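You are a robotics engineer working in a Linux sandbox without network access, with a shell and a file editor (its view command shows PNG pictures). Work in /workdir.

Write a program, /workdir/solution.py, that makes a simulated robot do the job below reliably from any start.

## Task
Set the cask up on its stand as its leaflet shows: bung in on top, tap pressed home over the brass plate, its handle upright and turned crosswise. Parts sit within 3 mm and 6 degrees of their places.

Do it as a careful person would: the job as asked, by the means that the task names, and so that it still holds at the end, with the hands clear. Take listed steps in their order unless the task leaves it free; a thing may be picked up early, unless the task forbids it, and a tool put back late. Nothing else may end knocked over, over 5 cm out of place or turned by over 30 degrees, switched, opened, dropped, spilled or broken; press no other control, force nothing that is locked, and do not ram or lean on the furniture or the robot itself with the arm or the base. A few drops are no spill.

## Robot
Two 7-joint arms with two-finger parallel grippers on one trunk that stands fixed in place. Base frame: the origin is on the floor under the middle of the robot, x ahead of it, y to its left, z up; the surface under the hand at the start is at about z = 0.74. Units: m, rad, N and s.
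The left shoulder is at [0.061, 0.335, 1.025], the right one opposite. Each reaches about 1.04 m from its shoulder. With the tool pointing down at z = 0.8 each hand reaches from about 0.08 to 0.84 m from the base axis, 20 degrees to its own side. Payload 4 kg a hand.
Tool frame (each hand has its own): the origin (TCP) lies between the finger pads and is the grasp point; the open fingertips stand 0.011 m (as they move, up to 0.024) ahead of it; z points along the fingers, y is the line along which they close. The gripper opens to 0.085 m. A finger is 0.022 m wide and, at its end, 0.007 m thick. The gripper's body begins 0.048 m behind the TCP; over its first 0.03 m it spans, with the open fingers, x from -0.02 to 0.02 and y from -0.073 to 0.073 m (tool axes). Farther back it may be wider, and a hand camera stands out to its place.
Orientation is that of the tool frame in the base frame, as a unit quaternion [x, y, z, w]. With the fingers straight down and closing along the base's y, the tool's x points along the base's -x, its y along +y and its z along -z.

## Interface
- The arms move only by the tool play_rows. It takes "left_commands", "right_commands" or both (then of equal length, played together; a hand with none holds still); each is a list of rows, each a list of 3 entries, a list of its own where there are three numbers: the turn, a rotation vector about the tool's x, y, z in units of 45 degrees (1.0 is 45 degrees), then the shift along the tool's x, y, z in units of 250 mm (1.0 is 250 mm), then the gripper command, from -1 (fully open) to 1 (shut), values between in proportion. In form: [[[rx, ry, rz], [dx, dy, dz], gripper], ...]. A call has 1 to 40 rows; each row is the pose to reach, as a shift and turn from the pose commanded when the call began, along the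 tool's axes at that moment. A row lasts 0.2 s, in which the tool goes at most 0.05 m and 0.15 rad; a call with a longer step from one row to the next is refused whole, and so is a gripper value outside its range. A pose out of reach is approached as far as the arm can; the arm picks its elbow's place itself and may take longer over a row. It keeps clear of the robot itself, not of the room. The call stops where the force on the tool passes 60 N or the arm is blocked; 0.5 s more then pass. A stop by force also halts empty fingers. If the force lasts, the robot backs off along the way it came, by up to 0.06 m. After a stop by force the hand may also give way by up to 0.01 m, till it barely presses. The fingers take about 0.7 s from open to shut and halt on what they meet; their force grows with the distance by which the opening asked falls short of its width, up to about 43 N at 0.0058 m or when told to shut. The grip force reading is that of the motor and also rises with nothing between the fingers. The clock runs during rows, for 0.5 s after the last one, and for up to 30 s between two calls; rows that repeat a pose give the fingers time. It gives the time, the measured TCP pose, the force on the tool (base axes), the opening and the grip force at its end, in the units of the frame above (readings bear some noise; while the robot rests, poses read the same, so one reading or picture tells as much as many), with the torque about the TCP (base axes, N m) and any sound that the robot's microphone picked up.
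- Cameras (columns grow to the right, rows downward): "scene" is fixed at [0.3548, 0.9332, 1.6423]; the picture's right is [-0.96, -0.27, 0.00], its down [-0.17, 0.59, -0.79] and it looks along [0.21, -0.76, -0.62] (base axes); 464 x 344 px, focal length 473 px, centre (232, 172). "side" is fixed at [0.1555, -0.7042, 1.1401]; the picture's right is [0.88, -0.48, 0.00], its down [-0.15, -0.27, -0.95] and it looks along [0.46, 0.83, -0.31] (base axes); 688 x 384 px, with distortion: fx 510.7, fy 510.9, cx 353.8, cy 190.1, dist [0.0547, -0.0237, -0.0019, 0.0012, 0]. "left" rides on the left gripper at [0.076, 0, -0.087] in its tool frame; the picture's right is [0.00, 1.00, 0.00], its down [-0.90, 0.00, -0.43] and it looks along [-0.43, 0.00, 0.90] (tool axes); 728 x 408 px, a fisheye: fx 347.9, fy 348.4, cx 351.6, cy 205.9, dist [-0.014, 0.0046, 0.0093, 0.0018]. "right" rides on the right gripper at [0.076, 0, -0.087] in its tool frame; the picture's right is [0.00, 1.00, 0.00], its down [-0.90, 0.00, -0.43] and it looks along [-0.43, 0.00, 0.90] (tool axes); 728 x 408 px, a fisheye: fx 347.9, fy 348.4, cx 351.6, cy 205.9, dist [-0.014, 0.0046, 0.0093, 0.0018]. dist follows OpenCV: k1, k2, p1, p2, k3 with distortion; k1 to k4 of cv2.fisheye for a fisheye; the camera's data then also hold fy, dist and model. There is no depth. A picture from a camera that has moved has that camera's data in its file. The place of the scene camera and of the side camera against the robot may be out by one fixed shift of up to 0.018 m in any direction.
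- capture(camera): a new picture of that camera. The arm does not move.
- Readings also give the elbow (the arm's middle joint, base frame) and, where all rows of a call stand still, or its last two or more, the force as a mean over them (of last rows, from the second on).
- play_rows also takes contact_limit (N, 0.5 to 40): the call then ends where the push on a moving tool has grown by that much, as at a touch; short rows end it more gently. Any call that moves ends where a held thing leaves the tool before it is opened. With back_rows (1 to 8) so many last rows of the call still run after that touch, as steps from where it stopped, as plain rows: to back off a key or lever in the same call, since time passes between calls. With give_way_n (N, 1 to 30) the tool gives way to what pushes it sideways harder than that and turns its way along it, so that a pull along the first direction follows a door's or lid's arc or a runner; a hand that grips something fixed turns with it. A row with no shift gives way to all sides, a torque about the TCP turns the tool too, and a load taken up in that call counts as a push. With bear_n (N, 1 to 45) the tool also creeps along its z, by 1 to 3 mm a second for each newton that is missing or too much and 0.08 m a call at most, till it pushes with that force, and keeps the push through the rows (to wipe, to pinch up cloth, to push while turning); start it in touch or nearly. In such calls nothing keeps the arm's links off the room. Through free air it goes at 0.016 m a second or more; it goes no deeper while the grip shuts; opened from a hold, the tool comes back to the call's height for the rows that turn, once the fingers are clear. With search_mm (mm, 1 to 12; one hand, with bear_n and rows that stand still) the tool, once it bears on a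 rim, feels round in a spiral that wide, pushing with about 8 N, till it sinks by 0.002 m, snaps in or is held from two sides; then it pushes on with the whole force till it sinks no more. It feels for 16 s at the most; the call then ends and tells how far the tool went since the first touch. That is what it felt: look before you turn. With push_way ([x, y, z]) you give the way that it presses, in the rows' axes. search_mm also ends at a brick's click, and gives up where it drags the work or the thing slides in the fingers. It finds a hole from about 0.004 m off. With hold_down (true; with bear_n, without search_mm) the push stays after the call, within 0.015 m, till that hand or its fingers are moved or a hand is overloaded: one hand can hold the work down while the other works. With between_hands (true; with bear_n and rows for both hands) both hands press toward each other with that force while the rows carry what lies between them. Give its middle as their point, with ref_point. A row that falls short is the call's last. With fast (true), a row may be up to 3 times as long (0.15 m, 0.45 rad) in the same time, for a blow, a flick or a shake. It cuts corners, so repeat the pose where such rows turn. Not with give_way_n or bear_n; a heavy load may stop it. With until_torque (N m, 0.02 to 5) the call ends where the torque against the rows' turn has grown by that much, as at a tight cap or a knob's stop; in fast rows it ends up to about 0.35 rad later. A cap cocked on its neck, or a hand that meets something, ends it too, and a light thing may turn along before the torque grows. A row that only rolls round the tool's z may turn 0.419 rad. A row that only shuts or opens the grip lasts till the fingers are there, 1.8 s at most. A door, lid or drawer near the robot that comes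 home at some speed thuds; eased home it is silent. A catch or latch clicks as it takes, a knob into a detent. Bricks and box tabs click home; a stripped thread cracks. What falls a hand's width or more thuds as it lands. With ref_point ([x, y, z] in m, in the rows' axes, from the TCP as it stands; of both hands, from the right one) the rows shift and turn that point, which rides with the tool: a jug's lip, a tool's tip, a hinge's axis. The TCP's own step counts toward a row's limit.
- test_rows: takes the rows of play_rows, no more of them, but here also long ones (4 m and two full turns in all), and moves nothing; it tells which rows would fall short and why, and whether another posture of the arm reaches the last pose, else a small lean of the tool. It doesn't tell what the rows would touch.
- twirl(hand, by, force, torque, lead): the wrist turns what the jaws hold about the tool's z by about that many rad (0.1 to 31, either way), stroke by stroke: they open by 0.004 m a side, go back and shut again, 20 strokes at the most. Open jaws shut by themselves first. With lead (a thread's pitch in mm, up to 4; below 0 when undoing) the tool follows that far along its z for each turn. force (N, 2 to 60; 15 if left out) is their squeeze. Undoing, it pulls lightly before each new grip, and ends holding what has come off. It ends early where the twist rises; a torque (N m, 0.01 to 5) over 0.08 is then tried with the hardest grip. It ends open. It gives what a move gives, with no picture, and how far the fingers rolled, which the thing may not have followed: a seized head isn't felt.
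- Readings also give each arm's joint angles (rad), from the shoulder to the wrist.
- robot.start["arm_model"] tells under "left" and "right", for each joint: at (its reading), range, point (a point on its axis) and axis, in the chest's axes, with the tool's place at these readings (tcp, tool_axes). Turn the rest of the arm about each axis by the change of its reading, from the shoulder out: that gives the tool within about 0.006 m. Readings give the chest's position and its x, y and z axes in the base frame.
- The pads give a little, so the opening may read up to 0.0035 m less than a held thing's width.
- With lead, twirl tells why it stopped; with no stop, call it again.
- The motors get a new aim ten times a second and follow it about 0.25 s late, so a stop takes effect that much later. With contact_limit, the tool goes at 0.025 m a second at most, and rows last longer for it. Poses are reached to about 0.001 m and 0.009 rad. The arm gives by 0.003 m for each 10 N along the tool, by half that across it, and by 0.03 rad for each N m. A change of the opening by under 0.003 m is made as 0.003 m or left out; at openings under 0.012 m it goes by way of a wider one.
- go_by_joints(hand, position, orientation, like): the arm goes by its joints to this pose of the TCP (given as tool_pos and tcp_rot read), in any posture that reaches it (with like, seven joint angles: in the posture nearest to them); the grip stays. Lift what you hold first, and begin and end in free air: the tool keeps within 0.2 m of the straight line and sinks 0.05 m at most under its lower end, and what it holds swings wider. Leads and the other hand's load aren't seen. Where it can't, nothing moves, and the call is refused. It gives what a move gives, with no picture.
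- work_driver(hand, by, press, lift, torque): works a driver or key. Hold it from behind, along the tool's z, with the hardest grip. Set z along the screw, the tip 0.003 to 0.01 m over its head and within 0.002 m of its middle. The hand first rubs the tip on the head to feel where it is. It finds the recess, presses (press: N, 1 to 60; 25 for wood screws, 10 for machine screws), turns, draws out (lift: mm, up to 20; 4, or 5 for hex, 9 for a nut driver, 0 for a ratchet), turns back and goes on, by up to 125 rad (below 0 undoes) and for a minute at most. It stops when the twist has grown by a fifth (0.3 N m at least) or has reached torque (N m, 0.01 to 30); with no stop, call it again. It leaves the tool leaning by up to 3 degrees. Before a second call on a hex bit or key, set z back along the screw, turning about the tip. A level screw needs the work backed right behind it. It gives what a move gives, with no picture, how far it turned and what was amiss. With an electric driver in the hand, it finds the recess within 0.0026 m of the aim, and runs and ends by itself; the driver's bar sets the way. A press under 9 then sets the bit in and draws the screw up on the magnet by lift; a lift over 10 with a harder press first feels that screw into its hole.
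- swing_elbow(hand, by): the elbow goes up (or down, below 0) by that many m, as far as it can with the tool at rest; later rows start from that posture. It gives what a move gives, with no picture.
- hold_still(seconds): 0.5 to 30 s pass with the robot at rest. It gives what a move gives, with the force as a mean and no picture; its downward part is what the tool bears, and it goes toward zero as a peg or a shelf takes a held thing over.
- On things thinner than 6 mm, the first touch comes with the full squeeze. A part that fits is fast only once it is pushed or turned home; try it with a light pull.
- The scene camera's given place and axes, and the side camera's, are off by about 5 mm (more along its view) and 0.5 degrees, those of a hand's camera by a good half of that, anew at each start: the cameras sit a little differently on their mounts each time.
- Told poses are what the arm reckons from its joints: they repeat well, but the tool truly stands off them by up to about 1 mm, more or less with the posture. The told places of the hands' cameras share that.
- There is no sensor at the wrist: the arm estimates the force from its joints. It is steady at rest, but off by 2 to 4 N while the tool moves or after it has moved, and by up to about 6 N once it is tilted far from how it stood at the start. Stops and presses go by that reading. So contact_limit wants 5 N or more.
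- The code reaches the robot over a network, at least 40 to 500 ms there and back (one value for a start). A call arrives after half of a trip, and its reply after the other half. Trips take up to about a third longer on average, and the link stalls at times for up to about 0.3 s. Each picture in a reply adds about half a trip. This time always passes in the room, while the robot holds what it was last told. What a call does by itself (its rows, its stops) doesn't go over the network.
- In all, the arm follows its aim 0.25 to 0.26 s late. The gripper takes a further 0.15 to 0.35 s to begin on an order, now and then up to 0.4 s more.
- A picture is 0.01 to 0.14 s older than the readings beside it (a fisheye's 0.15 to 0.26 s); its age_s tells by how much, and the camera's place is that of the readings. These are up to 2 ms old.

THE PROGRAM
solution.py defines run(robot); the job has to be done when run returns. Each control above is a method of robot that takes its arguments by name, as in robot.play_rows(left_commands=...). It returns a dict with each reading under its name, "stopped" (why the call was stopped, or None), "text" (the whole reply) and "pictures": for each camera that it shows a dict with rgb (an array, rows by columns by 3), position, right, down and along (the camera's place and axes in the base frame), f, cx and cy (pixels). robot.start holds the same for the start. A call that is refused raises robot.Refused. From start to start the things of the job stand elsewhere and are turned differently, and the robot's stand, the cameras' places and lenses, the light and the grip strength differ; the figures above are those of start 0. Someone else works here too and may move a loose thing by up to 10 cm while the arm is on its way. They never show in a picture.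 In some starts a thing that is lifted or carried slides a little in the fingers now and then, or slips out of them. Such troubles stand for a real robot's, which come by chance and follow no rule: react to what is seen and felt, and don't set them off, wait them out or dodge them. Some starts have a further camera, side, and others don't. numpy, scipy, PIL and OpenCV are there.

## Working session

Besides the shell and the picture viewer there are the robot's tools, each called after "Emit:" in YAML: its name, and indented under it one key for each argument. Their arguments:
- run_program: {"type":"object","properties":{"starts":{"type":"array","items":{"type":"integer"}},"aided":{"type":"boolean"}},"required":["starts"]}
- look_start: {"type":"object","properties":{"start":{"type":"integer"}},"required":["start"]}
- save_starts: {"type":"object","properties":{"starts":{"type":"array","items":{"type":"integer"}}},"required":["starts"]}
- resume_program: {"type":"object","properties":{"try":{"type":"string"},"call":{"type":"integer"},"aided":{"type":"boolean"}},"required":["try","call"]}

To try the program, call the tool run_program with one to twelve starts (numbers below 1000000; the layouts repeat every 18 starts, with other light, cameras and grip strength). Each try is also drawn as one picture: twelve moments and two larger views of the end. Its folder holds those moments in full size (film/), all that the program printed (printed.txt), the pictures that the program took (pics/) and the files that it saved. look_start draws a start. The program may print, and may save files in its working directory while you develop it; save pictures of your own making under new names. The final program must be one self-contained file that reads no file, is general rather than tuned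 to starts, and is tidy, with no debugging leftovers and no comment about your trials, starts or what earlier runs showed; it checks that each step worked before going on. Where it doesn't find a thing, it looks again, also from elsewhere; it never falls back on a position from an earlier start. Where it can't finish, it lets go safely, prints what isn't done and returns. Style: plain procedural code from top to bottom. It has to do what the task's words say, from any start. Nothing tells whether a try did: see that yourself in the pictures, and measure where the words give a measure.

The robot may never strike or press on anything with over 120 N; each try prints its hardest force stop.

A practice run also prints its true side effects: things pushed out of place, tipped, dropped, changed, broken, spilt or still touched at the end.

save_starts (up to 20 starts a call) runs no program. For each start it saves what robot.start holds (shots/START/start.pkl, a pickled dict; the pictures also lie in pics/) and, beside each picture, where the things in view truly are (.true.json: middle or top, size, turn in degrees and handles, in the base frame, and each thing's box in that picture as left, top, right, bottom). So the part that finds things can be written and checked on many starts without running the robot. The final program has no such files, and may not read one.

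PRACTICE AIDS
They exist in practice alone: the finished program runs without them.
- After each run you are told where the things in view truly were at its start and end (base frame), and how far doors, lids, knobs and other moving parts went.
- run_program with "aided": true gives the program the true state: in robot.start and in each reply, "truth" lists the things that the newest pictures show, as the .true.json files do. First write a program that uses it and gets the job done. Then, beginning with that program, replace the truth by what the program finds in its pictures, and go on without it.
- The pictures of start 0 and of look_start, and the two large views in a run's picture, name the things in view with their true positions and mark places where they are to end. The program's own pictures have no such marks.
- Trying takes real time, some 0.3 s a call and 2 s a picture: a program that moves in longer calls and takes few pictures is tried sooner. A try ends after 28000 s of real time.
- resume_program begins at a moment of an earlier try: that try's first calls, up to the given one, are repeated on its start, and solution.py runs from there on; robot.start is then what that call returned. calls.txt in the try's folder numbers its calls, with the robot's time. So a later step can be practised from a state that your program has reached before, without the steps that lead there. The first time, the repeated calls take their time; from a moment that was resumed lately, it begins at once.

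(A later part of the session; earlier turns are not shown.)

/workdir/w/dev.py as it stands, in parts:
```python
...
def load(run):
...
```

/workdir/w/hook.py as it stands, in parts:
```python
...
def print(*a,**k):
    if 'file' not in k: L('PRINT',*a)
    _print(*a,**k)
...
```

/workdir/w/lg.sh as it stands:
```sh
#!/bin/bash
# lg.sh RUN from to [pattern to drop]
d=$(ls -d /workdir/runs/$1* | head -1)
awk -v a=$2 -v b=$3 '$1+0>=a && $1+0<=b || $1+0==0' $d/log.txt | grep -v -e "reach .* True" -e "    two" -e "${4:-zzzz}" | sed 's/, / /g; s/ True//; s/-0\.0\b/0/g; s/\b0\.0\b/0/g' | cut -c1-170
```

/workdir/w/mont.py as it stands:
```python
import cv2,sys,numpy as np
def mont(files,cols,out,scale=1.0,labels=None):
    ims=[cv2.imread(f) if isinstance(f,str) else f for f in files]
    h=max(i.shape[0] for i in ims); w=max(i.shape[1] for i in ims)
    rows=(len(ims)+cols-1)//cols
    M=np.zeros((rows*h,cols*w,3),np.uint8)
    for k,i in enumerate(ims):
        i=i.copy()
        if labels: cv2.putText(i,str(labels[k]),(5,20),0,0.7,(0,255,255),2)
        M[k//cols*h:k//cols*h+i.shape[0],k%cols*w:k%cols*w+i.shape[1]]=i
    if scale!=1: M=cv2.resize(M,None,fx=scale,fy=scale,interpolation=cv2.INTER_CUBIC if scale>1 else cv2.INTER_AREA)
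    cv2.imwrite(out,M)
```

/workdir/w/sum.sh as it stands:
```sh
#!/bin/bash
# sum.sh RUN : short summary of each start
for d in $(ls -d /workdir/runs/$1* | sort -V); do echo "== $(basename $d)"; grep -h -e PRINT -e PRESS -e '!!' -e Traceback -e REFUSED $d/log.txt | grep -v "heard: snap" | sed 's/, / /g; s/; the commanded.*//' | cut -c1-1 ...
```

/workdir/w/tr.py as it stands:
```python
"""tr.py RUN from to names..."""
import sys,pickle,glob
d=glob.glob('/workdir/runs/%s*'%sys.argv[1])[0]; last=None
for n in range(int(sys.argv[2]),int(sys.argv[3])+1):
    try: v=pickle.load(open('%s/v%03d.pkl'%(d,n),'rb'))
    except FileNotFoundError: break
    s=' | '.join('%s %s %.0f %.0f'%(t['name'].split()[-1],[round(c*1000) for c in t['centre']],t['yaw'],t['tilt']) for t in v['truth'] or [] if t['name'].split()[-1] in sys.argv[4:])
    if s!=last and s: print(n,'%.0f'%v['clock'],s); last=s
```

```bash
cd /workdir; w/sum.sh 022 | cut -c1-130 | head -90; grep -h heard runs/019*/log.txt | head
```

```text
== 022_start0
231 PRINT Trying again: the cask does not lie right yet
340 PRESS snap True forces [(-22 19) (-24 22) (-27 26) (-28 28) (0 -1)]
468 PRINT Trying again: the bung does not sit right
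477 PRINT Trying again: the bung is not where it was
515 PRINT Trying again: the cask is not where it was
544 Traceback (most recent call last):
544 PRINT CRASH ~~~^^^^^^^^^^^^^^^^^^^^^^^^^^
544 PRINT 544 s robot 494 s real done 4 setbacks ['cask' 'bung' 'bung' 'bung']
413 SEATED handle B [559 1] y-90 | cask[28 1 848] y-90 t90 tap[-50 0 848] y-90 t90 hand[-60 1 852] y-89 t1
== 022_start1
143     !! 101 ['stopped in row 4 (right hand): the held thing left the tool
144 PRINT Trying again: the right arm was stopped: stopped in row 4 (right hand): the held thing left the tool
246 PRINT Trying again: the right hand did not reach its pose
246 Traceback (most recent call last):
246 PRINT CRASH ~~~^^^^^^^^^^^^^^^^^^^^^^^^^^
246 PRINT 246 s robot 220 s real done 1 setbacks ['second cradle' 'second cradle']
130 SEATED first cradle B [459 0] y-90 | 
== 022_start2
302     !! 238 ['stopped in row 4 (right hand): the arm was blocked
304 PRESS snap False forces [(-30 37) (-30 36) (-31 37) (-2 4) (-2 4)]
320 PRINT Trying again: the tap does not sit right
360     !! 287 ['stopped in row 3 (right hand): the arm was blocked
363 PRESS snap False forces [(-31 34) (-31 36) (-31 37) (-2 3) (-2 3)]
378 PRINT Trying again: the tap does not sit right
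419     !! 336 ['stopped in row 3 (right hand): the arm was blocked
422 PRESS snap False forces [(-31 38) (-31 38) (-32 38) (-4 4) (-4 4)]
437 PRINT Trying again: the tap does not sit right
477     !! 383 ['stopped in row 3 (right hand): the arm was blocked
479 PRESS snap False forces [(-32 38) (-33 38) (-33 38) (-3 4) (-3 4)]
495 PRINT Trying again: the tap does not sit right
535     !! 432 ['stopped in row 3 (right hand): the arm was blocked
538 PRESS snap False forces [(-31 37) (-31 38) (-31 38) (-2 4) (-2 4)]
553 PRINT Trying again: the tap does not sit right
594     !! 481 ['stopped in row 3 (right hand): the arm was blocked
596 PRESS snap False forces [(-33 38) (-33 38) (-33 38) (-3 4) (-2 4)]
738 PRINT Trying again: the bung does not sit right
859 PRINT Trying again: the tap is not where it was
896 PRINT Trying again: the right hand cannot get where it is needed
904 PRINT Trying again: the right hand cannot get where it is needed
904 PRINT Trying again: the right hand cannot get where it is needed
930 PRINT Trying again: the fingers did not close on the tap
947 PRINT Trying again: there is no way to take the tap
961 PRINT Not done: tap last check
961 PRINT 961 s robot 917 s real done 5 setbacks ['tap' 'tap' 'tap' 'tap' 'tap' 'bung' 'last check' 'tap' 'tap' 'tap' 'tap' 'tap']
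859 SEATED cask B [458 56] y-90 | cask[30 0 848] y-90 t90 bung[30 1 902] y-27 t1
== 022_start3
251 PRINT Trying again: the cask does not lie right yet
302 PRINT Trying again: the cask does not lie right yet
431     !! 342 ['stopped in row 3 (left hand): the arm was blocked (hand on something outside)
434 PRESS snap False forces [(-29 36) (-30 36) (-29 36) (1 3) (0 3)]
451 PRINT Trying again: the tap does not sit right
498     !! 393 ['stopped in row 3 (left hand): the arm was blocked (hand on something outside)
501 PRESS snap False forces [(-31 35) (-30 34) (-31 34) (-1 0) (-1 0)]
518 PRINT Trying again: the tap does not sit right
560     !! 439 ['stopped in row 3 (left hand): the arm was blocked (hand on something outside)
563 PRESS snap False forces [(-30 35) (-30 35) (-30 35) (0 1) (0 1)]
580 PRINT Trying again: the tap does not sit right
622     !! 485 ['stopped in row 3 (left hand): the arm was blocked (hand on something outside)
625 PRESS snap False forces [(-30 35) (-30 36) (-30 36) (-2 2) (-2 2)]
641 PRINT Trying again: the tap does not sit right
686     !! 533 ['stopped in row 3 (left hand): the arm was blocked (hand on something outside)
689 PRESS snap False forces [(-30 34) (-30 35) (-30 35) (-1 2) (-1 2)]
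909 PRINT Trying again: the handle does not sit right
939 PRINT Trying again: the handle does not sit right
965 PRINT Trying again: the handle does not sit right
1010 PRINT The cask is set up.
1010 PRINT 1010 s robot 923 s real done 6 setbacks ['cask' 'cask' 'tap' 'tap' 'tap' 'tap' 'handle' 'handle' 'handle']
1005 SEATED bung B [509 55] y-90 | cask[31 0 848] y-91 t90 tap[-49 2 847] y-93 t93 hand[-58 3 850] y90 t3 bung[31 0 902] y130 t1
== 022_start5
188 PRINT Trying again: the cask is not where it was
266 PRINT Trying again: the cask does not lie right yet
372 PRESS snap True forces [(-26 27) (-29 30) (-30 32) (-31 34) (0 1)]
415 PRINT Trying again: the tap is not where it was
620 PRINT The cask is set up.
620 PRINT 620 s robot 565 s real done 6 setbacks ['cask' 'cask' 'handle']
615 SEATED bung B [459 51] y-90 | cask[30 1 848] y-90 t90 tap[-48 1 848] y-90 t90 hand[-57 1 852] y90 t1 bung[31 1 902] y37 t0
== 022_start8
287     !! 244 ['stopped in row 3 (right hand): the arm was blocked
289 PRESS snap False forces [(-32 35) (-32 36) (-32 35) (-5 3) (-5 3)]
304 PRINT Trying again: the tap does not sit right
342     !! 293 ['stopped in row 3 (right hand): the arm was blocked
345 PRESS snap False forces [(-30 35) (-30 35) (-30 35) (-2 2) (-2 3)]
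359 PRINT Trying again: the tap does not sit right
396     !! 341 ['stopped in row 3 (right hand): the arm was blocked
399 PRESS snap False forces [(-32 35) (-32 36) (-31 36) (-3 2) (-3 3)]
413 PRINT Trying again: the tap does not sit right
452     !! 390 ['stopped in row 3 (right hand): the arm was blocked
454 PRESS snap False forces [(-32 36) (-33 35) (-32 35) (-2 2) (-2 3)]
513 PRINT Trying again: the cask does not lie right yet
337     !! 304 ['heard: snap'] None
```

```bash
cd /workdir; w/lg.sh 022_start0 165 285 | cut -c1-150; echo; w/lg.sh 022_start3 195 355 | grep -e MISFIT -e "refit cask" | cut -c1-150
```

```text
165   advance right gone 16.5 of 22.0 lag [0.1 0.2 -5.8] F [-3.6 -1.7 11.9] moved [0.2 0 -16.5]
178   refit plinth v[23 24] 0.99 d [0.1 0.5 -0.1] [0 0 0] err [0.9 0.1 0.2] tilt 0
178   refit second cradle v[23 24] 0.93 d [0.4 0.2 -0.2] [0.1 0.2 0.1] err [1.1 0.2 0] tilt 0
178 MISFIT second cradle 0.4 mm 0.2 deg [0.4 0.2 -0.2]
178 SEATED second cradle B [559 1] y-90 | 
178 MISFIT cask 226.2 mm 0.4 deg [-29.6 219.7 -44.7]
178 MISFIT cask 226.2 mm 0.4 deg [-29.6 219.7 -44.7]
185   refit cask v[25 26] 0.97 d [-0.1 0.3 -0.6] [-0.1 -0.1 0.1] err [0.5 1.1 0.4] tilt 90
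189   refit cask v[27 28] 0.78 d [0.2 -0.7 1.0] [0 -0.1 0.1] err [0.6 0.4 1.4] tilt 90
201   refit cask v[29 30] 0.81 d [0.1 0.5 0.6] [-0.1 -0.1 0.4] err [0.7 -0.1 1.0] tilt 90
212   refit cask v[31 32] 0.81 d [-0.2 0 -0.2] [0.2 0.2 -0.3] err [0.2 0 1.2] tilt 90
212   refit plinth v[31 32] 0.96 d [0.2 0.1 0] [0 0 -0.1] err [1.1 0.2 0.2] tilt 0
218   refit cask v[33 34] 0.81 d [-0.5 0.2 -0.1] [-0.1 -0.2 0.1] err [0.1 0.2 1.2] tilt 90
218   refit plinth v[33 34] 0.95 d [0 0 0] [0 0 0] err [1.2 0.2 0.3] tilt 0
222   refit cask v[35 36] 0.81 d [1.2 0 0.4] [-0.3 0.1 -0.2] err [0.9 0.1 0.8] tilt 90
222   refit plinth v[35 36] 0.95 d [0.1 -0.1 0] [0 0 0] err [1.2 0.1 0.2] tilt 0
222 MISFIT cask 4.5 mm 0.5 deg [1.2 0.1 4.4]
231   refit cask v[37 38] 0.90 d [-0.1 0.7 -0.3] [0 0.1 -0.1] err [0.8 0.7 0.1] tilt 90
231   refit plinth v[37 38] 0.92 d [0 -0.3 -0.1] [0 0 0] err [1.2 -0.2 0.1] tilt 0
231 MISFIT cask 1.5 mm 0.5 deg [1.0 1.1 -0.2]
231 PRINT Trying again: the cask does not lie right yet
235 MISFIT cask 1.5 mm 0.5 deg [1.0 1.1 -0.2]
235 MISFIT cask 1.5 mm 0.5 deg [1.0 1.1 -0.2]
238   refit cask v[39 40] 0.95 d [0 -0.3 0.1] [-0.3 0 0.1] err [0.8 0.4 0.1] tilt 90
238   refit handle v[39] 0.98 d [0 0 0] [0 0 -0.3] err [0.5 0.9 0] tilt 0
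238   refit handle v[40] 0.98 d [-0.3 0.3 0] [0 0 0.1] err [0.1 1.2 0] tilt 0
243   refit cask v[41 42] 0.77 d [0.1 -0.6 0.8] [0 0 0] err [0.8 -0.2 1.0] tilt 90
252   refit cask v[43 44] 0.79 d [-0.1 0.6 0] [-0.1 -0.3 0.7] err [0.7 0.4 1.3] tilt 90
257   refit cask v[45 46] 0.82 d [0.2 -0.3 0.4] [0.8 0.2 -0.2] err [0.9 0.4 1.7] tilt 90
257   refit plinth v[45 46] 0.96 d [-0.1 0.3 -0.1] [0 0 0.1] err [1.1 0.1 0] tilt 0
261   refit cask v[47 48] 0.86 d [-0.2 1.0 -0.7] [-0.4 0.3 -0.2] err [0.5 0.1 1.5] tilt 90
261   refit plinth v[47 48] 0.96 d [0 0 -0.1] [0 0 0] err [1.1 0.2 -0.1] tilt 0
266   refit cask v[49 50] 0.79 d [0.7 -0.8 -0.2] [-0.1 -0.1 0.3] err [0.3 0.2 0.9] tilt 90
266   refit plinth v[49 50] 0.96 d [-0.1 0 0] [0 0 0.1] err [1.1 0.2 -0.1] tilt 0
266 MISFIT cask 4.0 mm 0.5 deg [0.8 -0.9 3.8]
275   refit cask v[51 52] 0.97 d [0 1.2 0.1] [-0.7 -0.2 -0.4] err [0.3 0.5 0.2] tilt 90
275   refit plinth v[51 52] 0.95 d [0.1 0 -0.1] [0 0 -0.2] err [1.1 0.3 -0.2] tilt 0
275 MISFIT cask 0.8 mm 1.0 deg [0.7 0.4 0.2]
275 plan tap 0s right open 38 hold [-22.0 0 18.7] pick yaw -0 [-0.1 -0.1] goal yaw -0 [-0.9 -0.1]
285   refit tap v[53] 0.95 d [0.4 -0.6 0] [0.2 -0.2 0] err [1.3 0.2 -0.1] tilt 90
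285   refit handle v[53] 0.97 d [0.4 0.4 0] [0 -0.1 0.2] err [0.8 1.3 0.1] tilt 0
  File "solution.py" line 1779 in run
    try: _run(Spy(r))
         ~~~~^^^^^^^^
  File "solution.py" line 1698 in run
    finished = next_step()
  File "solution.py" line 1669 in next_step
    review(name)
    ~~~~~~^^^^^^
  File "solution.py" line 1650 in review
    find(name views last[:3 3])
    ~~~~^^^^^^^^^^^^^^^^^^^^^^^^^^
  File "solution.py" line 921 in find
    support = search(views name spot - (0.24 0.17 0) spot + (0.24 0.17 0))
  File "solution.py" line 1752 in g
    o=f(*a,**k)
  File "solution.py" line 622 in search
    found = candidates(views name rest low high)
  File "solution.py" line 582 in candidates
    keep = (wood & framed).sum(0) > 0.4 * framed.sum(0)
            ~~~~~^~~~~~~~
TypeError: ufunc 'bitwise_and' not supported for the input types and the inputs could not be safely coerced to any supported types according to the ca

  File "solution.py" line 921 in find
    support = search(views name spot - (0.24 0.17 0) spot + (0.24 0.17 0))
  File "solution.py" line 1752 in g
    o=f(*a,**k)
  File "solution.py" line 622 in search
    found = candidates(views name rest low high)
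  File "solution.py" line 582 in candidates
    keep = (wood & framed).sum(0) > 0.4 * framed.sum(0)
            ~~~~~^~~~~~~~
TypeError: ufunc 'bitwise_and' not supported for the input types and the inputs could not be safely coerced to any supported types according to the ca


198   refit cask v[25 26] 0.94 d [0 0.2 -1.0] [-0.6 -0.1 0.3] err [1.1 0.6 -0.2] tilt 90
203   refit cask v[27 28] 0.73 d [-0.2 0.1 0.8] [0 0 0.2] err [0.9 0.7 0.7] tilt 90
216   refit cask v[29 30] 0.64 d [0.4 -0.6 0.4] [0.5 0.2 0.5] err [1.3 0.1 0.2] tilt 90
228   refit cask v[31 32] 0.64 d [-0.2 -0.6 0.2] [1.5 -0.1 -0.5] err [1.8 0 0] tilt 90
234   refit cask v[33 34] 0.68 d [-0.3 0.4 -0.2] [-0.6 0 -0.1] err [1.7 -0.2 0.7] tilt 90
240   refit cask v[35 36] 0.69 d [-0.3 0.3 0.4] [-0.6 0 -0.1] err [0.8 -0.4 0.5] tilt 90
240 MISFIT cask 4.5 mm 0.8 deg [-0.2 0.1 4.5]
251   refit cask v[37 38] 0.81 d [0.1 -0.5 -0.5] [-0.5 -0.2 0.3] err [1.0 0.1 -0.5] tilt 90
251 MISFIT cask 1.0 mm 1.4 deg [-0.2 0.9 -0.5]
255 MISFIT cask 1.0 mm 1.4 deg [-0.2 0.9 -0.5]
255 MISFIT cask 1.0 mm 1.4 deg [-0.2 0.9 -0.5]
259   refit cask v[39 40] 0.83 d [0.1 0 -0.2] [0 0 0] err [1.1 0 -0.7] tilt 90
264   refit cask v[41 42] 0.69 d [-0.1 -0.4 0.7] [0 0 0] err [1.0 -0.4 0] tilt 90
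276   refit cask v[43 44] 0.73 d [-1.2 0.8 1.0] [1.9 0.6 0.6] err [0.7 0.4 0.9] tilt 90
281   refit cask v[45 46] 0.73 d [0.1 0.1 -0.2] [0.1 0 0] err [0.3 0.3 0.8] tilt 90
286   refit cask v[47 48] 0.72 d [0.1 -0.1 0] [-0.4 -0.1 -0.1] err [1.1 0 1.0] tilt 90
292   refit cask v[49 50] 0.70 d [0.4 -0.5 -0.3] [1.1 0.3 -0.1] err [0.6 0.9 0.7] tilt 90
292 MISFIT cask 3.7 mm 1.1 deg [0.5 -0.6 3.6]
302   refit cask v[51 52] 0.90 d [0.5 0.6 -0.4] [-3.5 -0.7 0.2] err [1.0 0.5 -0.3] tilt 90
302 MISFIT cask 0.5 mm 2.6 deg [0.4 0 -0.3]
306 MISFIT cask 0.5 mm 2.6 deg [0.4 0 -0.3]
306 MISFIT cask 0.5 mm 2.6 deg [0.4 0 -0.3]
310   refit cask v[53 54] 0.91 d [0.2 0 -0.1] [0 0 -0.1] err [1.2 0.6 -0.4] tilt 90
316   refit cask v[55 56] 0.63 d [-0.1 -0.5 0.4] [0 0 -0.1] err [1.1 0.1 0] tilt 90
327   refit cask v[57 58] 0.69 d [-0.2 -0.3 0.5] [1.0 0.1 0.2] err [1.9 -0.2 0.5] tilt 90
332   refit cask v[59 60] 0.65 d [-0.1 0.3 0.2] [-0.5 0.3 0.1] err [1.5 -0.1 0.1] tilt 90
337   refit cask v[61 62] 0.66 d [0.3 0 0.1] [0.7 0 0.1] err [1.5 -0.8 0.1] tilt 90
343   refit cask v[63 64] 0.69 d [-0.8 0.7 0.3] [0.9 0.3 0.1] err [1.4 0.8 0.5] tilt 90
343 MISFIT cask 4.5 mm 1.0 deg [-0.8 0.6 4.4]
354   refit cask v[65 66] 0.92 d [0.1 -1.1 -0.3] [-0.9 -0.8 0] err [1.5 0.7 -0.2] tilt 90
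354 MISFIT cask 1.1 mm 0.3 deg [-1.0 -0.5 -0.3]
```

```bash
cd /workdir; d=$(ls -d runs/022_start8*); grep -n -e "cannot get" $d/log.txt | head -3; w/lg.sh 022_start8 505 700 | grep -v "^ *File\|^ *[~a-z]" | cut -c1-230 | head -40; echo; awk '$1+0>=236' runs/022_start1/log.txt | grep -v "    two" | head -16 | cut -c1-250
```

```text
301:573 PRINT Trying again: the right hand cannot get where it is needed
513   refit cask v[70 71] 0.89 d [0.9 -1.2 -0.5] [3.3 0.1 -0.2] err [1.1 -0.6 -0.6] tilt 90
513   refit plinth v[70 71] 0.89 d [-0.2 -0.3 0] [0 0 -0.2] err [1.0 -1.1 -0.2] tilt 0
513 MISFIT cask 1.3 mm 2.8 deg [1.3 0 -0.4]
513 PRINT Trying again: the cask does not lie right yet
516 MISFIT cask 1.3 mm 2.8 deg [1.3 0 -0.4]
516 MISFIT cask 1.3 mm 2.8 deg [1.3 0 -0.4]
520   refit cask v[72 73] 0.94 d [0.1 0 0] [0 -0.1 -0.1] err [1.2 -0.6 -0.6] tilt 90
520   refit handle v[72] 0.93 d [-0.6 -0.3 0] [-0.1 0 -0.6] err [0.2 -1.8 0.3] tilt 0
524   refit cask v[74 75] 0.85 d [0 0.1 0.9] [0 0 0] err [1.2 -0.5 0.3] tilt 90
533   refit cask v[76 77] 0.86 d [0.1 -0.3 0.2] [1.6 0.1 0.3] err [1.3 -0.7 1.0] tilt 90
537   refit cask v[78 79] 0.84 d [-0.4 -0.1 -0.2] [0.2 -0.1 -0.1] err [1.4 0.3 0.7] tilt 90
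537   refit plinth v[78 79] 0.79 d [0.3 -0.3 -0.1] [0 0 -0.2] err [1.2 -1.4 -0.3] tilt 0
541   refit cask v[80 81] 0.85 d [0.4 0.1 0.3] [-0.9 0 -0.1] err [0.5 0.1 0] tilt 90
541   refit plinth v[80 81] 0.90 d [0.2 0.1 -0.1] [0 0 0.1] err [1.4 -1.2 -0.4] tilt 0
546   refit cask v[82 83] 0.89 d [0.1 -0.4 -0.2] [0.1 0.2 0.2] err [1.3 -0.3 0.5] tilt 90
546   refit plinth v[82 83] 0.96 d [-0.2 0.3 0] [0 0 0.3] err [1.3 -1.0 -0.4] tilt 0
546 MISFIT cask 4.0 mm 0.5 deg [0.2 -0.9 3.9]
554   refit cask v[84 85] 0.96 d [-0.2 0.5 0] [-1.0 -0.1 -0.1] err [1.2 0.2 -0.4] tilt 90
554   refit plinth v[84 85] 0.95 d [-0.1 -0.3 -0.1] [0 0 -0.3] err [1.2 -0.3 -0.6] tilt 0
554 MISFIT cask 0.2 mm 0.6 deg [0.1 0.1 0.1]
554 plan handle 1s right open 52 hold [6.5 0 29.8] pick yaw -211 [5.1 8.4] goal yaw -0 [-0.9 -10.0]
564   refit handle v[86] 0.95 d [-0.2 -0.2 -0.1] [0.4 0.2 -0.4] err [0.6 -1.7 0.2] tilt 0
567   refit handle v[86 87] 0.93 d [-0.2 0.3 -0.6] [0 0 0.1] err [0.4 -1.4 -0.4] tilt 0
573   reach right right hand would fall short: row 1 4 5 (row 1: joint 4 at its end (1 is at the shoulder); short by 0.02 m and 0 rad; another posture of the arm reaches 
573   reach right right hand would fall short: row 1 5 6 (row 1: joint 4 at its end (1 is at the shoulder); short by 0.013 m and 0 rad; another posture of the arm reaches
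573 PRINT Trying again: the right hand cannot get where it is needed
576   reach right right hand would fall short: row 2 3 (row 2: joint 4 at its end (1 is at the shoulder); short by 0.185 m and 0.506 rad; no clear posture reaches the las
576   reach right right hand would fall short: row 2 3 (row 2: joint 4 at its end (1 is at the shoulder); short by 0.185 m and 0.506 rad; no clear posture reaches the las
576   reach right right hand would fall short: row 2 3 (row 2: joint 4 at its end (1 is at the shoulder); short by 0.192 m and 0.995 rad; no clear posture reaches the las
576   reach right right hand would fall short: row 2 3 (row 2: joint 4 at its end (1 is at the shoulder); short by 0.192 m and 0.995 rad; no clear posture reaches the las
576   reach right right hand would fall short: row 3 4 5 (row 3: joint 4 at its end (1 is at the shoulder); short by 0.066 m and 0.995 rad; no clear posture reaches the l
576   reach right right hand would fall short: row 3 4 5 (row 3: joint 4 at its end (1 is at the shoulder); short by 0.066 m and 0.995 rad; no clear posture reaches the l
576   reach right right hand would fall short: row 2 3 4 (row 2: joint 4 at its end (1 is at the shoulder); short by 0.09 m and 0.681 rad; no clear posture reaches the la
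576   reach right right hand would fall short: row 2 3 4 5 (row 2: joint 4 at its end (1 is at the shoulder); short by 0.04 m and 0.489 rad; no clear posture reaches the 
576   reach right right hand would fall short: row 2 3 4 5 (row 2: joint 4 at its end (1 is at the shoulder); short by 0.04 m and 0.489 rad; no clear posture reaches the 
576   reach right right hand would fall short: row 2 3 4 (row 2: joint 4 at its end (1 is at the shoulder); short by 0.09 m and 0.681 rad; no clear posture reaches the la
576   reach right right hand would fall short: row 2 3 4 (row 2: joint 4 at its end (1 is at the shoulder); short by 0.091 m and 0.925 rad; no clear posture reaches the l
576   reach right right hand would fall short: row 2 3 4 (row 2: joint 4 at its end (1 is at the shoulder); short by 0.091 m and 0.925 rad; no clear posture reaches the l
576 PRINT Trying again: there is no place to put the handle down
581   reach right right hand would fall short: row 2 3 (row 2: joint 4 at its end (1 is at the shoulder); short by 0.179 m and 0.471 rad; no clear posture reaches the las

243   reach right right hand would fall short: row 2, 3, 4 (row 2: joint 4 at its end (1 is at the shoulder); short by 0.01 m and 0.297 rad; no clear posture reaches the last pose from here; it does with the tool turne
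243   reach right right hand would fall short: row 3, 4, 5 (row 3: joint 4 at its end (1 is at the shoulder); short by 0.009 m and 0.733 rad; no clear posture reaches the last pose from here; it does with the tool turn
243   search second cradle: 0.00 (1 views, 0s)
243   reach left True
246 PRINT Trying again: the right hand did not reach its pose
246   reach right right hand would fall short: row 2 (row 2: joint 4 at its end (1 is at the shoulder); short by 0.004 m and 0.0 rad; another posture of the arm reaches the last pose)
246   reach right right hand would fall short: row 2, 3, 4 (row 2: joint 4 at its end (1 is at the shoulder); short by 0.02 m and 0.663 rad; no clear posture reaches the last pose from here; it does with the tool turne
246   reach right right hand would fall short: row 2, 3, 4, 5 (row 2: joint 4 at its end (1 is at the shoulder); short by 0.004 m and 0.733 rad; no clear posture reaches the last pose from here; it does with the tool t
246   refit second cradle v[] False 0.00 d [0.0, 0.0, 0.0] [0.0, 0.0, 0.0] 
246   reach right right hand would fall short: row 2 (row 2: joint 4 at its end (1 is at the shoulder); short by 0.007 m and 0.0 rad; another posture of the arm reaches the last pose)
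246   reach right right hand would fall short: row 2, 3, 4 (row 2: joint 4 at its end (1 is at the shoulder); short by 0.024 m and 0.663 rad; no clear posture reaches the last pose from here; it does with the tool turn
246   reach right right hand would fall short: row 2, 3, 4, 5 (row 2: joint 4 at its end (1 is at the shoulder); short by 0.003 m and 0.611 rad; no clear posture reaches the last pose from here; it does with the tool t
246 Traceback (most recent call last):
246 PRINT CRASH ~~~^^^^^^^^^^^^^^^^^^^^^^^^^^
246 PRINT 246 s robot, 220 s real, done 1 setbacks ['second cradle', 'second cradle']
```

```bash
cd /workdir; d=$(ls -d runs/022_start8*); ls $d; tail -n +460 $d/calls.txt | head -12 | cut -c1-260; grep -n "go_by\|swing" $d/calls.txt | head -3; python3 - <<'E'
import pickle,glob
s=pickle.load(open(glob.glob('/workdir/shots/*/start.pkl')[0],'rb'))
m=s['arm_model']['right']; print(m['range'], m['at']); print(m['point'])
E
awk '$1+0>=143 && $1+0<=243' runs/022_start1/log.txt | grep -v "    two" | cut -c1-120 | sed 's/, / /g' | head -70
```

```text
calls.txt
film
film.png
log.txt
pics
printed.txt
solution.py
v000.pkl
v001.pkl
v002.pkl
v003.pkl
v004.pkl
v005.pkl
v006.pkl
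v007.pkl
v008.pkl
v009.pkl
v010.pkl
v011.pkl
v012.pkl
v013.pkl
v014.pkl
v015.pkl
v016.pkl
v017.pkl
v018.pkl
v019.pkl
v020.pkl
v021.pkl
v022.pkl
v023.pkl
v024.pkl
v025.pkl
v026.pkl
v027.pkl
v028.pkl
v029.pkl
v030.pkl
v031.pkl
v032.pkl
v033.pkl
v034.pkl
v035.pkl
v036.pkl
v037.pkl
v038.pkl
v039.pkl
v040.pkl
v041.pkl
v042.pkl
v043.pkl
v044.pkl
v045.pkl
v046.pkl
v047.pkl
v048.pkl
v049.pkl
v050.pkl
v051.pkl
v052.pkl
v053.pkl
v054.pkl
v055.pkl
v056.pkl
v057.pkl
v058.pkl
v059.pkl
v060.pkl
v061.pkl
v062.pkl
v063.pkl
v064.pkl
v065.pkl
v066.pkl
v067.pkl
v068.pkl
v069.pkl
v070.pkl
v071.pkl
v072.pkl
v073.pkl
v074.pkl
v075.pkl
v076.pkl
v077.pkl
v078.pkl
v079.pkl
v080.pkl
v081.pkl
v082.pkl
v083.pkl
v084.pkl
v085.pkl
v086.pkl
v087.pkl
460 519.8 s capture
461 521.6 s play_rows
462 522.7 s hold_still
463 522.8 s capture
464 523.8 s hold_still
465 523.9 s capture
466 525.1 s play_rows
467 526.1 s play_rows
468 527.1 s play_rows
469 528.0 s play_rows
470 529.0 s play_rows
471 530.0 s play_rows
[[-3.05433, 3.05433], [-2.19911, 2.19911], [-3.05433, 3.05433], [0.03491, 2.53073], [-3.05433, 3.05433], [-2.04204, 2.04204], [-3.05433, 3.05433]] [-0.31381, 0.27, -0.87598, 1.56259, 0.20892, 1.40534, 2.56302]
[[0.06, -0.33, -0.1284], [0.0583, -0.3351, 0.0], [0.1097, -0.3585, 0.2028], [0.1599, -0.3705, 0.4068], [0.3288, -0.2527, 0.3742], [0.4162, -0.1954, 0.357], [0.4164, -0.195, 0.1895]]
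143     !! 101 ['stopped in row 4 (right hand): the held thing left the tool; the commanded pose is now the measured one
144 PRINT Trying again: the right arm was stopped: stopped in row 4 (right hand): the held thing left the tool; the comm
149   reach right True
152   reach right True
157   reach right True
164   refit second cradle v[20 21 22] False 0.35 d [0.0 0.0 0.0] [0.0 0.0 0.0] err [8.9 1.0 35.2] tilt 18
164   search second cradle: 0.00 (3 views 4s)
164   reach right True
171   reach right True
176   reach right True
181   search second cradle: 0.58 (3 views 4s)
181   reach right True
188   reach right True
193   reach right True
198   search second cradle: 0.00 (3 views 2s)
198   reach right True
204   reach right True
209   reach right True
214   search second cradle: 0.00 (3 views 5s)
214   reach right True
224   reach right True
229   reach right True
234   search second cradle: 0.68 (3 views 4s)
234   reach right True
243   reach right right hand would fall short: row 2 3 4 (row 2: joint 4 at its end (1 is at the shoulder); short by 0
243   reach right right hand would fall short: row 3 4 5 (row 3: joint 4 at its end (1 is at the shoulder); short by 0
243   search second cradle: 0.00 (1 views 0s)
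243   reach left True
```

```bash
cd /workdir; cat w/show.py; cat w/dev.py; python3 w/tr.py 022_start1 17 24 cradle; python3 w/show.py 022_start1 19 20 21 22
```

```text
"""show.py RUN n1 n2 ... [scale]: views with the outlines as believed at the next view"""
exec(open('/workdir/w/dev.py').read())
V=Lazy(sys.argv[1]); ims=[]; ns=[int(a) for a in sys.argv[2:] if '.' not in a]; sc=[float(a) for a in sys.argv[2:] if '.' in a]
for n in ns:
    state(V[n]); ims.append(draw(V[n],[k for k in world if k not in('board','leaflet')],s=1))
mont(ims,2 if len(ims)>1 else 1,'/workdir/w/m1.png',sc[0] if sc else 1.0,ns)
import sys,glob,pickle,json,time
sys.path.insert(0,'/workdir/w')
from mont import mont
for f in sorted(glob.glob('/workdir/src/[a-y]_*.py')): exec(compile(open(f).read(),f,'exec'))
np.set_printoptions(precision=4,suppress=True,linewidth=170)
mount.update(left=np.eye(4),right=np.eye(4)); bias.update(left=np.zeros(3),right=np.zeros(3))
def toolof(r,h):
    T=np.eye(4); T[:3,:3]=Rotation.from_quat(r[h+'_tcp_rot']).as_matrix(); T[:3,3]=r[h+'_tool_pos']; return T
CM=np.eye(4); _a=np.radians(25.55); CM[:3,:3]=np.array([[0,1,0],[-np.cos(_a),0,-np.sin(_a)],[-np.sin(_a),0,np.cos(_a)]]).T; CM[:3,3]=[0.076,0,-0.0865]
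def lv(f,h='right',w=None):
    d=pickle.load(open(glob.glob('/workdir/runs/'+f.replace('/','*/')+'.pkl')[0],'rb'))
    v=make_view(h,d['pic'],None,w if w is not None else d['r'].get(h+'_width',0.085)); v['tool']=v['told']@inverse(CM); v['truth']=d.get('truth'); return v
def draw(v,names=None,s=2,crop=None):
    im=cv2.resize(np.clip(v['image'],0,255).astype(np.uint8)[:,:,::-1],None,fx=s,fy=s,interpolation=cv2.INTER_CUBIC)
    for n in names or world:
        P,T=visible_outline(v,n,world[n])
        if len(P)==0: continue
        q,nn,o,st=match_edges(v,P,T,2)
        for a,b,c in zip(q,o,st):
            cv2.circle(im,tuple(np.round(((a+0.5)*s-0.5)*16).astype(int)),16,(0,255,0) if c>0.5 and abs(b)<1.3 else (0,0,255),-1,cv2.LINE_AA,4)
    if crop is not None:
        c=project(v,world[crop[0]][:3,3]); r=crop[1]*s; im=cv2.getRectSubPix(im,(2*r,2*r),tuple((c*s).tolist()))
    return im
def ps(T): return '%s %s'%(np.round(T[:3,3]*1000,2),np.round(np.degrees(Rotation.from_matrix(T[:3,:3]).as_rotvec()),2))
def groups(views,name,span=2):
    """mean miss (mm) per edge group as a best shift vector, for tuning sizes"""
    k=kind(name); keep=EDGES[k],SHAPES[k]
    items=[('e',e) for e in keep[1][0]]+[('s',s) for s in keep[1][1]]
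    for t,e in items:
        EDGES[k]=e if t=='e' else keep[0][:0]; SHAPES[k]=(keep[1][0],[e] if t=='s' else [])
        J=[];O=[]
        for v in views:
            pose=v.get('pose',world[name])
            P,T=visible_outline(v,name,pose)
            if len(P)<1: continue
            q,n,o,st=match_edges(v,P,T,span)
            pull=np.stack([((project(v,P+1e-5*a)-q)*n).sum(1)/1e-5 for a in(X,Y,Z)],1)@pose[:3,:3]
            L=apply(inverse(pose),P)
            if t=='s': rad=unit(L-np.outer(L@e[0],e[0]))
            elif np.ptp(e[:,3:6],axis=0).max()>1: rad=unit(L-e[:,:3].mean(0)); ax=unit(np.cross(e[0,3:6],e[3,3:6])); rad=unit(rad-np.outer(rad@ax,ax))
            else: rad=0*L
            ok=st>0.6; J.append(np.c_[pull,(pull*rad).sum(1)][ok]/1000); O.append(o[ok])
        if J and sum(map(len,O))>8:
            J=np.vstack(J);O=np.concatenate(O); x=np.zeros(4)
            for it in range(5):
                W=J.T/(1+((O-J@x)/0.6)**2); x=np.linalg.solve(W@J+np.eye(4)*1.0,W@O)
            if t=='s' or len(e)>3: print('  ',t,np.round(e[:,:3].mean(0)*1000,1) if t=='e' else (e[1].mean(),e[2].mean()),'n',len(O),'dxyz,dr',np.round(x,2),'rms %.2f'%np.std(O-J@x))
    EDGES[k],SHAPES[k]=keep
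def load(run):
    V=[]
    for f in sorted(glob.glob('/workdir/runs/%s/v[0-9]*.pkl'%run)):
        d=pickle.load(open(f,'rb')); p=d['pic']; p['rgb']=cv2.imdecode(p['rgb'],1)
        v=make_view(d['hand'],p,d['tool'],d['w'])
        for k in('truth','world','mount','held','clock'): v[k]=d[k]
        v['bias']=d.get('bias',dict(bias)); v['carried']={x[0]:d['world'][x[0]] for x in d['held'].values()}
        v['n']=len(V); V.append(v)
    return V
def from_truth(V):
    W={}
    for v in V:
        cr=sorted([t for t in v['truth'] if 'cradle' in t['name']],key=lambda t:t['centre'][0])
        for t in v['truth']:
            k=t['name'].split()[-1]; T=shift(t['centre'])@turn(Z,t['yaw']+90)
            if k=='cradle':
                if len(cr)==2: W['near cradle' if t is cr[0] else 'far cradle']=T
            elif 'cask work board'==t['name']: W[k]=shift(0,0,-0.011)@T
            elif k=='handle' and t['tilt']>60: W[k]=shift(t['centre'])@turn(Z,t['yaw']+90)@turn(Y,-90)
            elif t['name']=='cask leaflet': W[k]=T@shift(-0.0965,0,-0.133)
            elif k in SHAPES and k not in('leaflet','board'): W[k]=T
    return W
def rgb(v): return np.clip(v['image'],0,255).astype(np.uint8)[:,:,::-1].copy()

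def start_views(i):
    s=pickle.load(open('/workdir/shots/%d/start.pkl'%i,'rb')); V=[]
    for h in SIDE:
        v=make_view(h,s['pictures'][h],{k:(toolof(s,k),0.085) for k in SIDE}); V.append(v)
        v['truth']=json.load(open('/workdir/shots/%d/pics/000_%s.true.json'%(i,h)))['things']+json.load(open('/workdir/shots/%d/pics/000_scene.true.json'%i))['things']
        v['truth']=list({(t['name'],tuple(t['centre'])):t for t in v['truth']}.values())
    return V

def state(v):
    for a,k in((world,'world'),(mount,'mount'),(held,'held'),(bias,'bias')): a.clear(); a.update(v[k])

class Lazy:
    def __init__(s,run): s.run=glob.glob('/workdir/runs/%s*'%run)[0]
    def __getitem__(s,n):
        d=pickle.load(open('%s/v%03d.pkl'%(s.run,n),'rb')); p=d['pic']; p['rgb']=cv2.imdecode(p['rgb'],1)
        v=d['view']; v['image']=cv2.GaussianBlur(np.asarray(p['rgb'],np.float32),(0,0),0.6)
        for k in('truth','world','mount','held','clock','bias'): v[k]=d[k]
        v['n']=n; return v
17 130 cradle [489, -200, 781] -90 0 | cradle [529, 0, 786] -90 0
20 152 cradle [481, -200, 781] -90 18 | cradle [529, 0, 786] -90 0
```

View /workdir/w/m1.png

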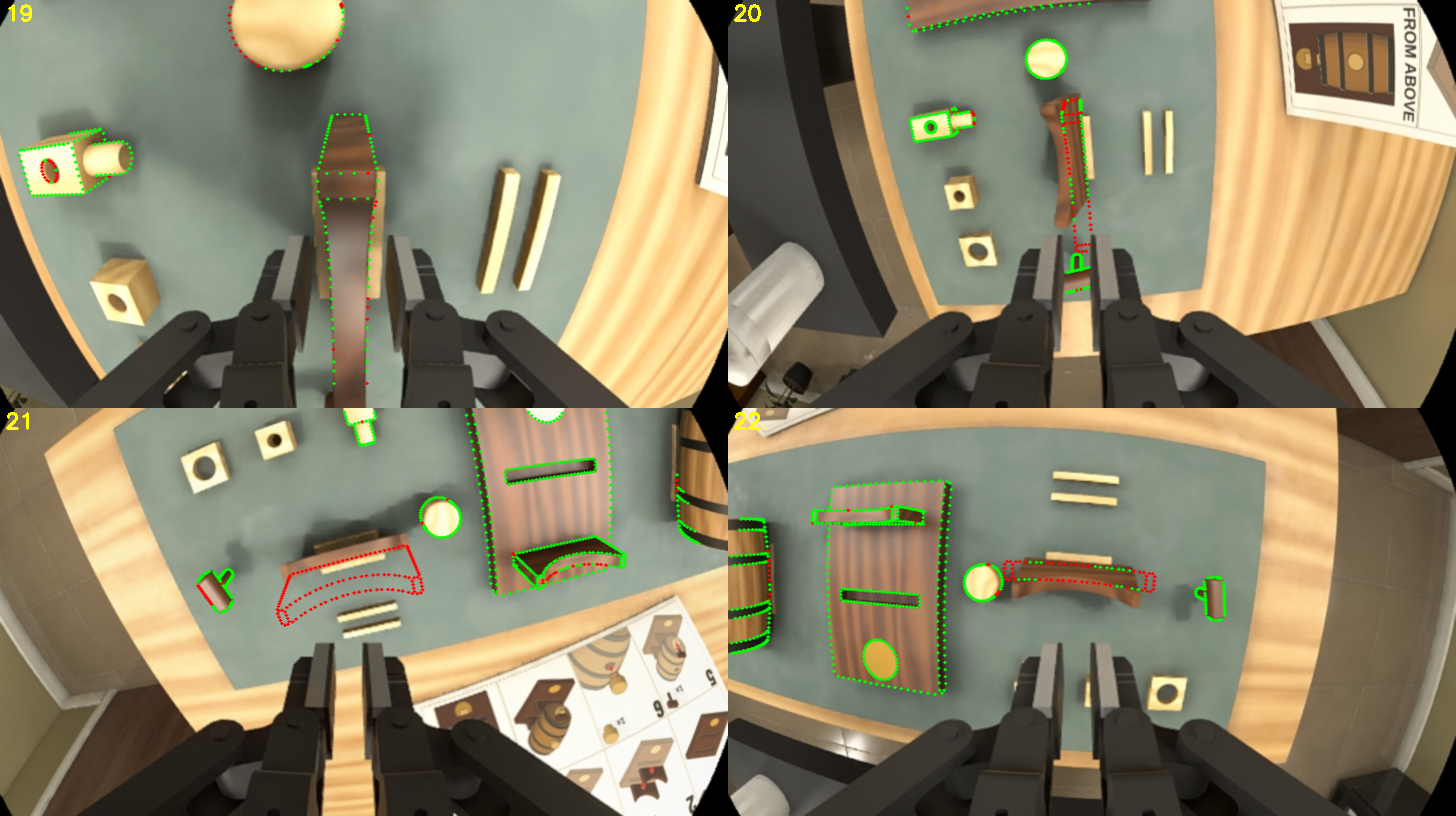

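```bash
cd /workdir; w/lg.sh 022_start0 372 470 | grep -v "refit plinth" | cut -c1-140; echo; w/lg.sh 022_start5 395 620 | grep -e advance -e "grip " -e plan -e MISFIT | cut -c1-140
```

```text
374   refit tap v[62] 0.95 d [0.6 0.3 0.1] [0 0 -0.3] err [0.8 0.5 0.9] tilt 90
374   grip v[62] 0.92 0s w 36.0 d [0.2 0.2 0.2] [0 -0.2 0] err [1.0 -0.3 -0.8] tilt 1
383   refit tap v[62 63] 0.93 d [-0.2 0 -0.5] [-0.1 -0.3 0] err [0.6 0.5 0.3] tilt 90
384   refit tap v[64] 0.95 d [0.3 -0.6 -1.5] [0 0 0] err [0.9 -0.1 -1.2] tilt 90
384   grip v[63 64] 0.87 0s w 36.0 d [0 0 -0.4] [0 0 0] err [1.2 -0.1 -0.3] tilt 1
400   advance right gone 35.3 of 41.0 lag [1.2 -0.1 -4.6] F [-2.8 1.3 9.7] moved [0.3 -0.7 -35.3]
413   refit tap v[65 66] 0.82 d [-0.5 0.1 0.2] [-0.1 0.3 0] err [0.1 0.6 0.5] tilt 90
413   refit handle v[65 66] 0.78 d [-0.1 0.2 -1.2] [-0.1 0 0.4] err [0.8 -0.1 -0.7] tilt 1
413 MISFIT handle 1.2 mm 0.4 deg [-0.1 0.3 -1.2]
413 SEATED handle B [559 1] y-90 | cask[28 1 848] y-90 t90 tap[-50 0 848] y-90 t90 hand[-60 1 852] y-89 t1
413 plan bung 1s right open 48 hold [0 0 27.2] pick yaw -60 [0 0] goal yaw -15 [-0.9 -0.1]
419   refit bung v[67] 0.95 d [0 0.1 -0.1] [0 0 0] err [0.8 1.0 -0.2] tilt 0
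422   refit bung v[67 68] 0.91 d [0 -0.1 0.4] [-0.1 0 0] err [0.8 0.9 0.3] tilt 0
434   refit cask v[69] 0.98 d [0 0.3 -0.8] [-0.4 0 -0.2] err [0.6 -0.1 0.2] tilt 90
434   grip v[69] 0.92 0s w 32.0 d [-0.3 0.2 0] [0 0 0] err [0.1 0.3 0.7] tilt 1
443   refit cask v[69 70] 0.97 d [0 0 0.5] [0 0 -0.1] err [0.6 -0.1 0.7] tilt 90
444   refit cask v[71] 0.98 d [-0.1 0.7 -1.0] [0 0 0] err [0.5 0.6 -0.3] tilt 90
444   grip v[70 71] 0.75 1s w 32.0 d [-0.4 0.2 -0.1] [0 0.9 0] err [0.9 0 0.9] tilt 2
455   advance right gone 14.5 of 24.0 lag [1.0 -0.2 -5.1] F [-1.9 2.1 7.3] moved [-0.2 0 -14.5]
468   refit cask v[72 73] 0.97 d [-0.1 -0.1 -0.4] [0 -0.1 0.1] err [0.5 -0.2 0.3] tilt 90
468   refit bung v[72 73] 0.75 d [0.1 0.9 2.0] [-0.1 -0.1 0] err [0.4 -0.1 -0.7] tilt 2
468 MISFIT bung 2.2 mm 0.1 deg [0.1 0.8 2.0]
468 PRINT Trying again: the bung does not sit right
468 plan bung 1s right open 48 hold [0 0 27.2] pick yaw -60 [-1.3 -0.3] goal yaw -15 [-1.3 -0.3]
  File "solution.py" line 1779 in run
    try: _run(Spy(r))
         ~~~~^^^^^^^^
  File "solution.py" line 1698 in run
    finished = next_step()
  File "solution.py" line 1669 in next_step
    review(name)
    ~~~~~~^^^^^^
  File "solution.py" line 1650 in review
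    find(name views last[:3 3])
    ~~~~^^^^^^^^^^^^^^^^^^^^^^^^^^
  File "solution.py" line 921 in find
    support = search(views name spot - (0.24 0.17 0) spot + (0.24 0.17 0))
  File "solution.py" line 1752 in g
    o=f(*a,**k)
  File "solution.py" line 622 in search
    found = candidates(views name rest low high)
  File "solution.py" line 582 in candidates
    keep = (wood & framed).sum(0) > 0.4 * framed.sum(0)
            ~~~~~^~~~~~~~
TypeError: ufunc 'bitwise_and' not supported for the input types and the inputs could not be safely coerced to any supported types according

  File "solution.py" line 921 in find
    support = search(views name spot - (0.24 0.17 0) spot + (0.24 0.17 0))
  File "solution.py" line 1752 in g
    o=f(*a,**k)
  File "solution.py" line 622 in search
    found = candidates(views name rest low high)
  File "solution.py" line 582 in candidates
    keep = (wood & framed).sum(0) > 0.4 * framed.sum(0)
            ~~~~~^~~~~~~~
TypeError: ufunc 'bitwise_and' not supported for the input types and the inputs could not be safely coerced to any supported types according


429 MISFIT tap 0.5 mm 1.2 deg [0.4 -0.2 -0.1]
435   grip v[71] 0.91 0s w 36.0 d [4.9 0.1 4.7] [0 1.0 0] err [3.3 -0.3 0] tilt 1
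438   advance right gone 4.0 of 12.0 lag [-0.1 -0.2 -3.6] F [-1.0 1.1 9.6] moved [0.3 0 -4.0]
444 plan handle 0s right open 52 hold [4.0 0 30.7] pick yaw -179 [-0.3 -0.7] goal yaw -1 [-1.6 -1.1]
465   grip v[75] 0.92 0s w 36.0 d [-4.6 -0.5 3.8] [0.1 1.3 0] err [4.0 -0.6 -3.5] tilt 3
476   grip v[76 77] 0.62 1s w 36.0 d [2.2 -0.9 -3.5] [0.1 -1.3 0] err [0.5 -1.1 -0.4] tilt 4
492   advance right gone 36.3 of 41.0 lag [1.0 -1.0 -4.8] F [-3.8 -0.2 10.5] moved [-0.7 -0.8 -36.3]
504 MISFIT handle 1.2 mm 0.7 deg [0.8 0 -0.8]
504 plan bung 2s right open 48 hold [0 0 27.2] pick yaw -60 [0 0] goal yaw -15 [-2.0 -0.2]
523   grip v[82] 0.92 0s w 32.0 d [-0.3 0.1 0.1] [0 0.2 0] err [0.8 0.5 0.3] tilt 2
532   grip v[83 84] 0.90 0s w 31.6 d [0.1 0 -0.1] [0 0.8 0] err [-0.1 0.3 0.5] tilt 4
542   advance right gone 18.4 of 24.0 lag [0.3 -1.2 -5.6] F [-1.0 0 10.0] moved [-0.3 -0.2 -18.4]
555 MISFIT bung 1.9 mm 0.1 deg [0.8 0.3 -1.7]
555 MISFIT cask 0.6 mm 3.1 deg [0.4 -0.4 0]
555 MISFIT cask 0.6 mm 3.1 deg [0.4 -0.4 0]
555 MISFIT cask 0.6 mm 3.1 deg [0.4 -0.4 0]
588 MISFIT cask 3.9 mm 0.6 deg [-0.1 -0.4 3.9]
596 MISFIT cask 0.5 mm 0.4 deg [0.3 -0.3 0.2]
615 MISFIT cask 0.5 mm 0.4 deg [0.5 -0.2 -0.1]
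615 MISFIT tap 0.3 mm 0.9 deg [0.1 -0.2 -0.2]
615 MISFIT handle 0.9 mm 0.3 deg [0.2 -0.4 -0.7]
615 MISFIT bung 1.8 mm 0.1 deg [1.3 -0.2 -1.2]
```

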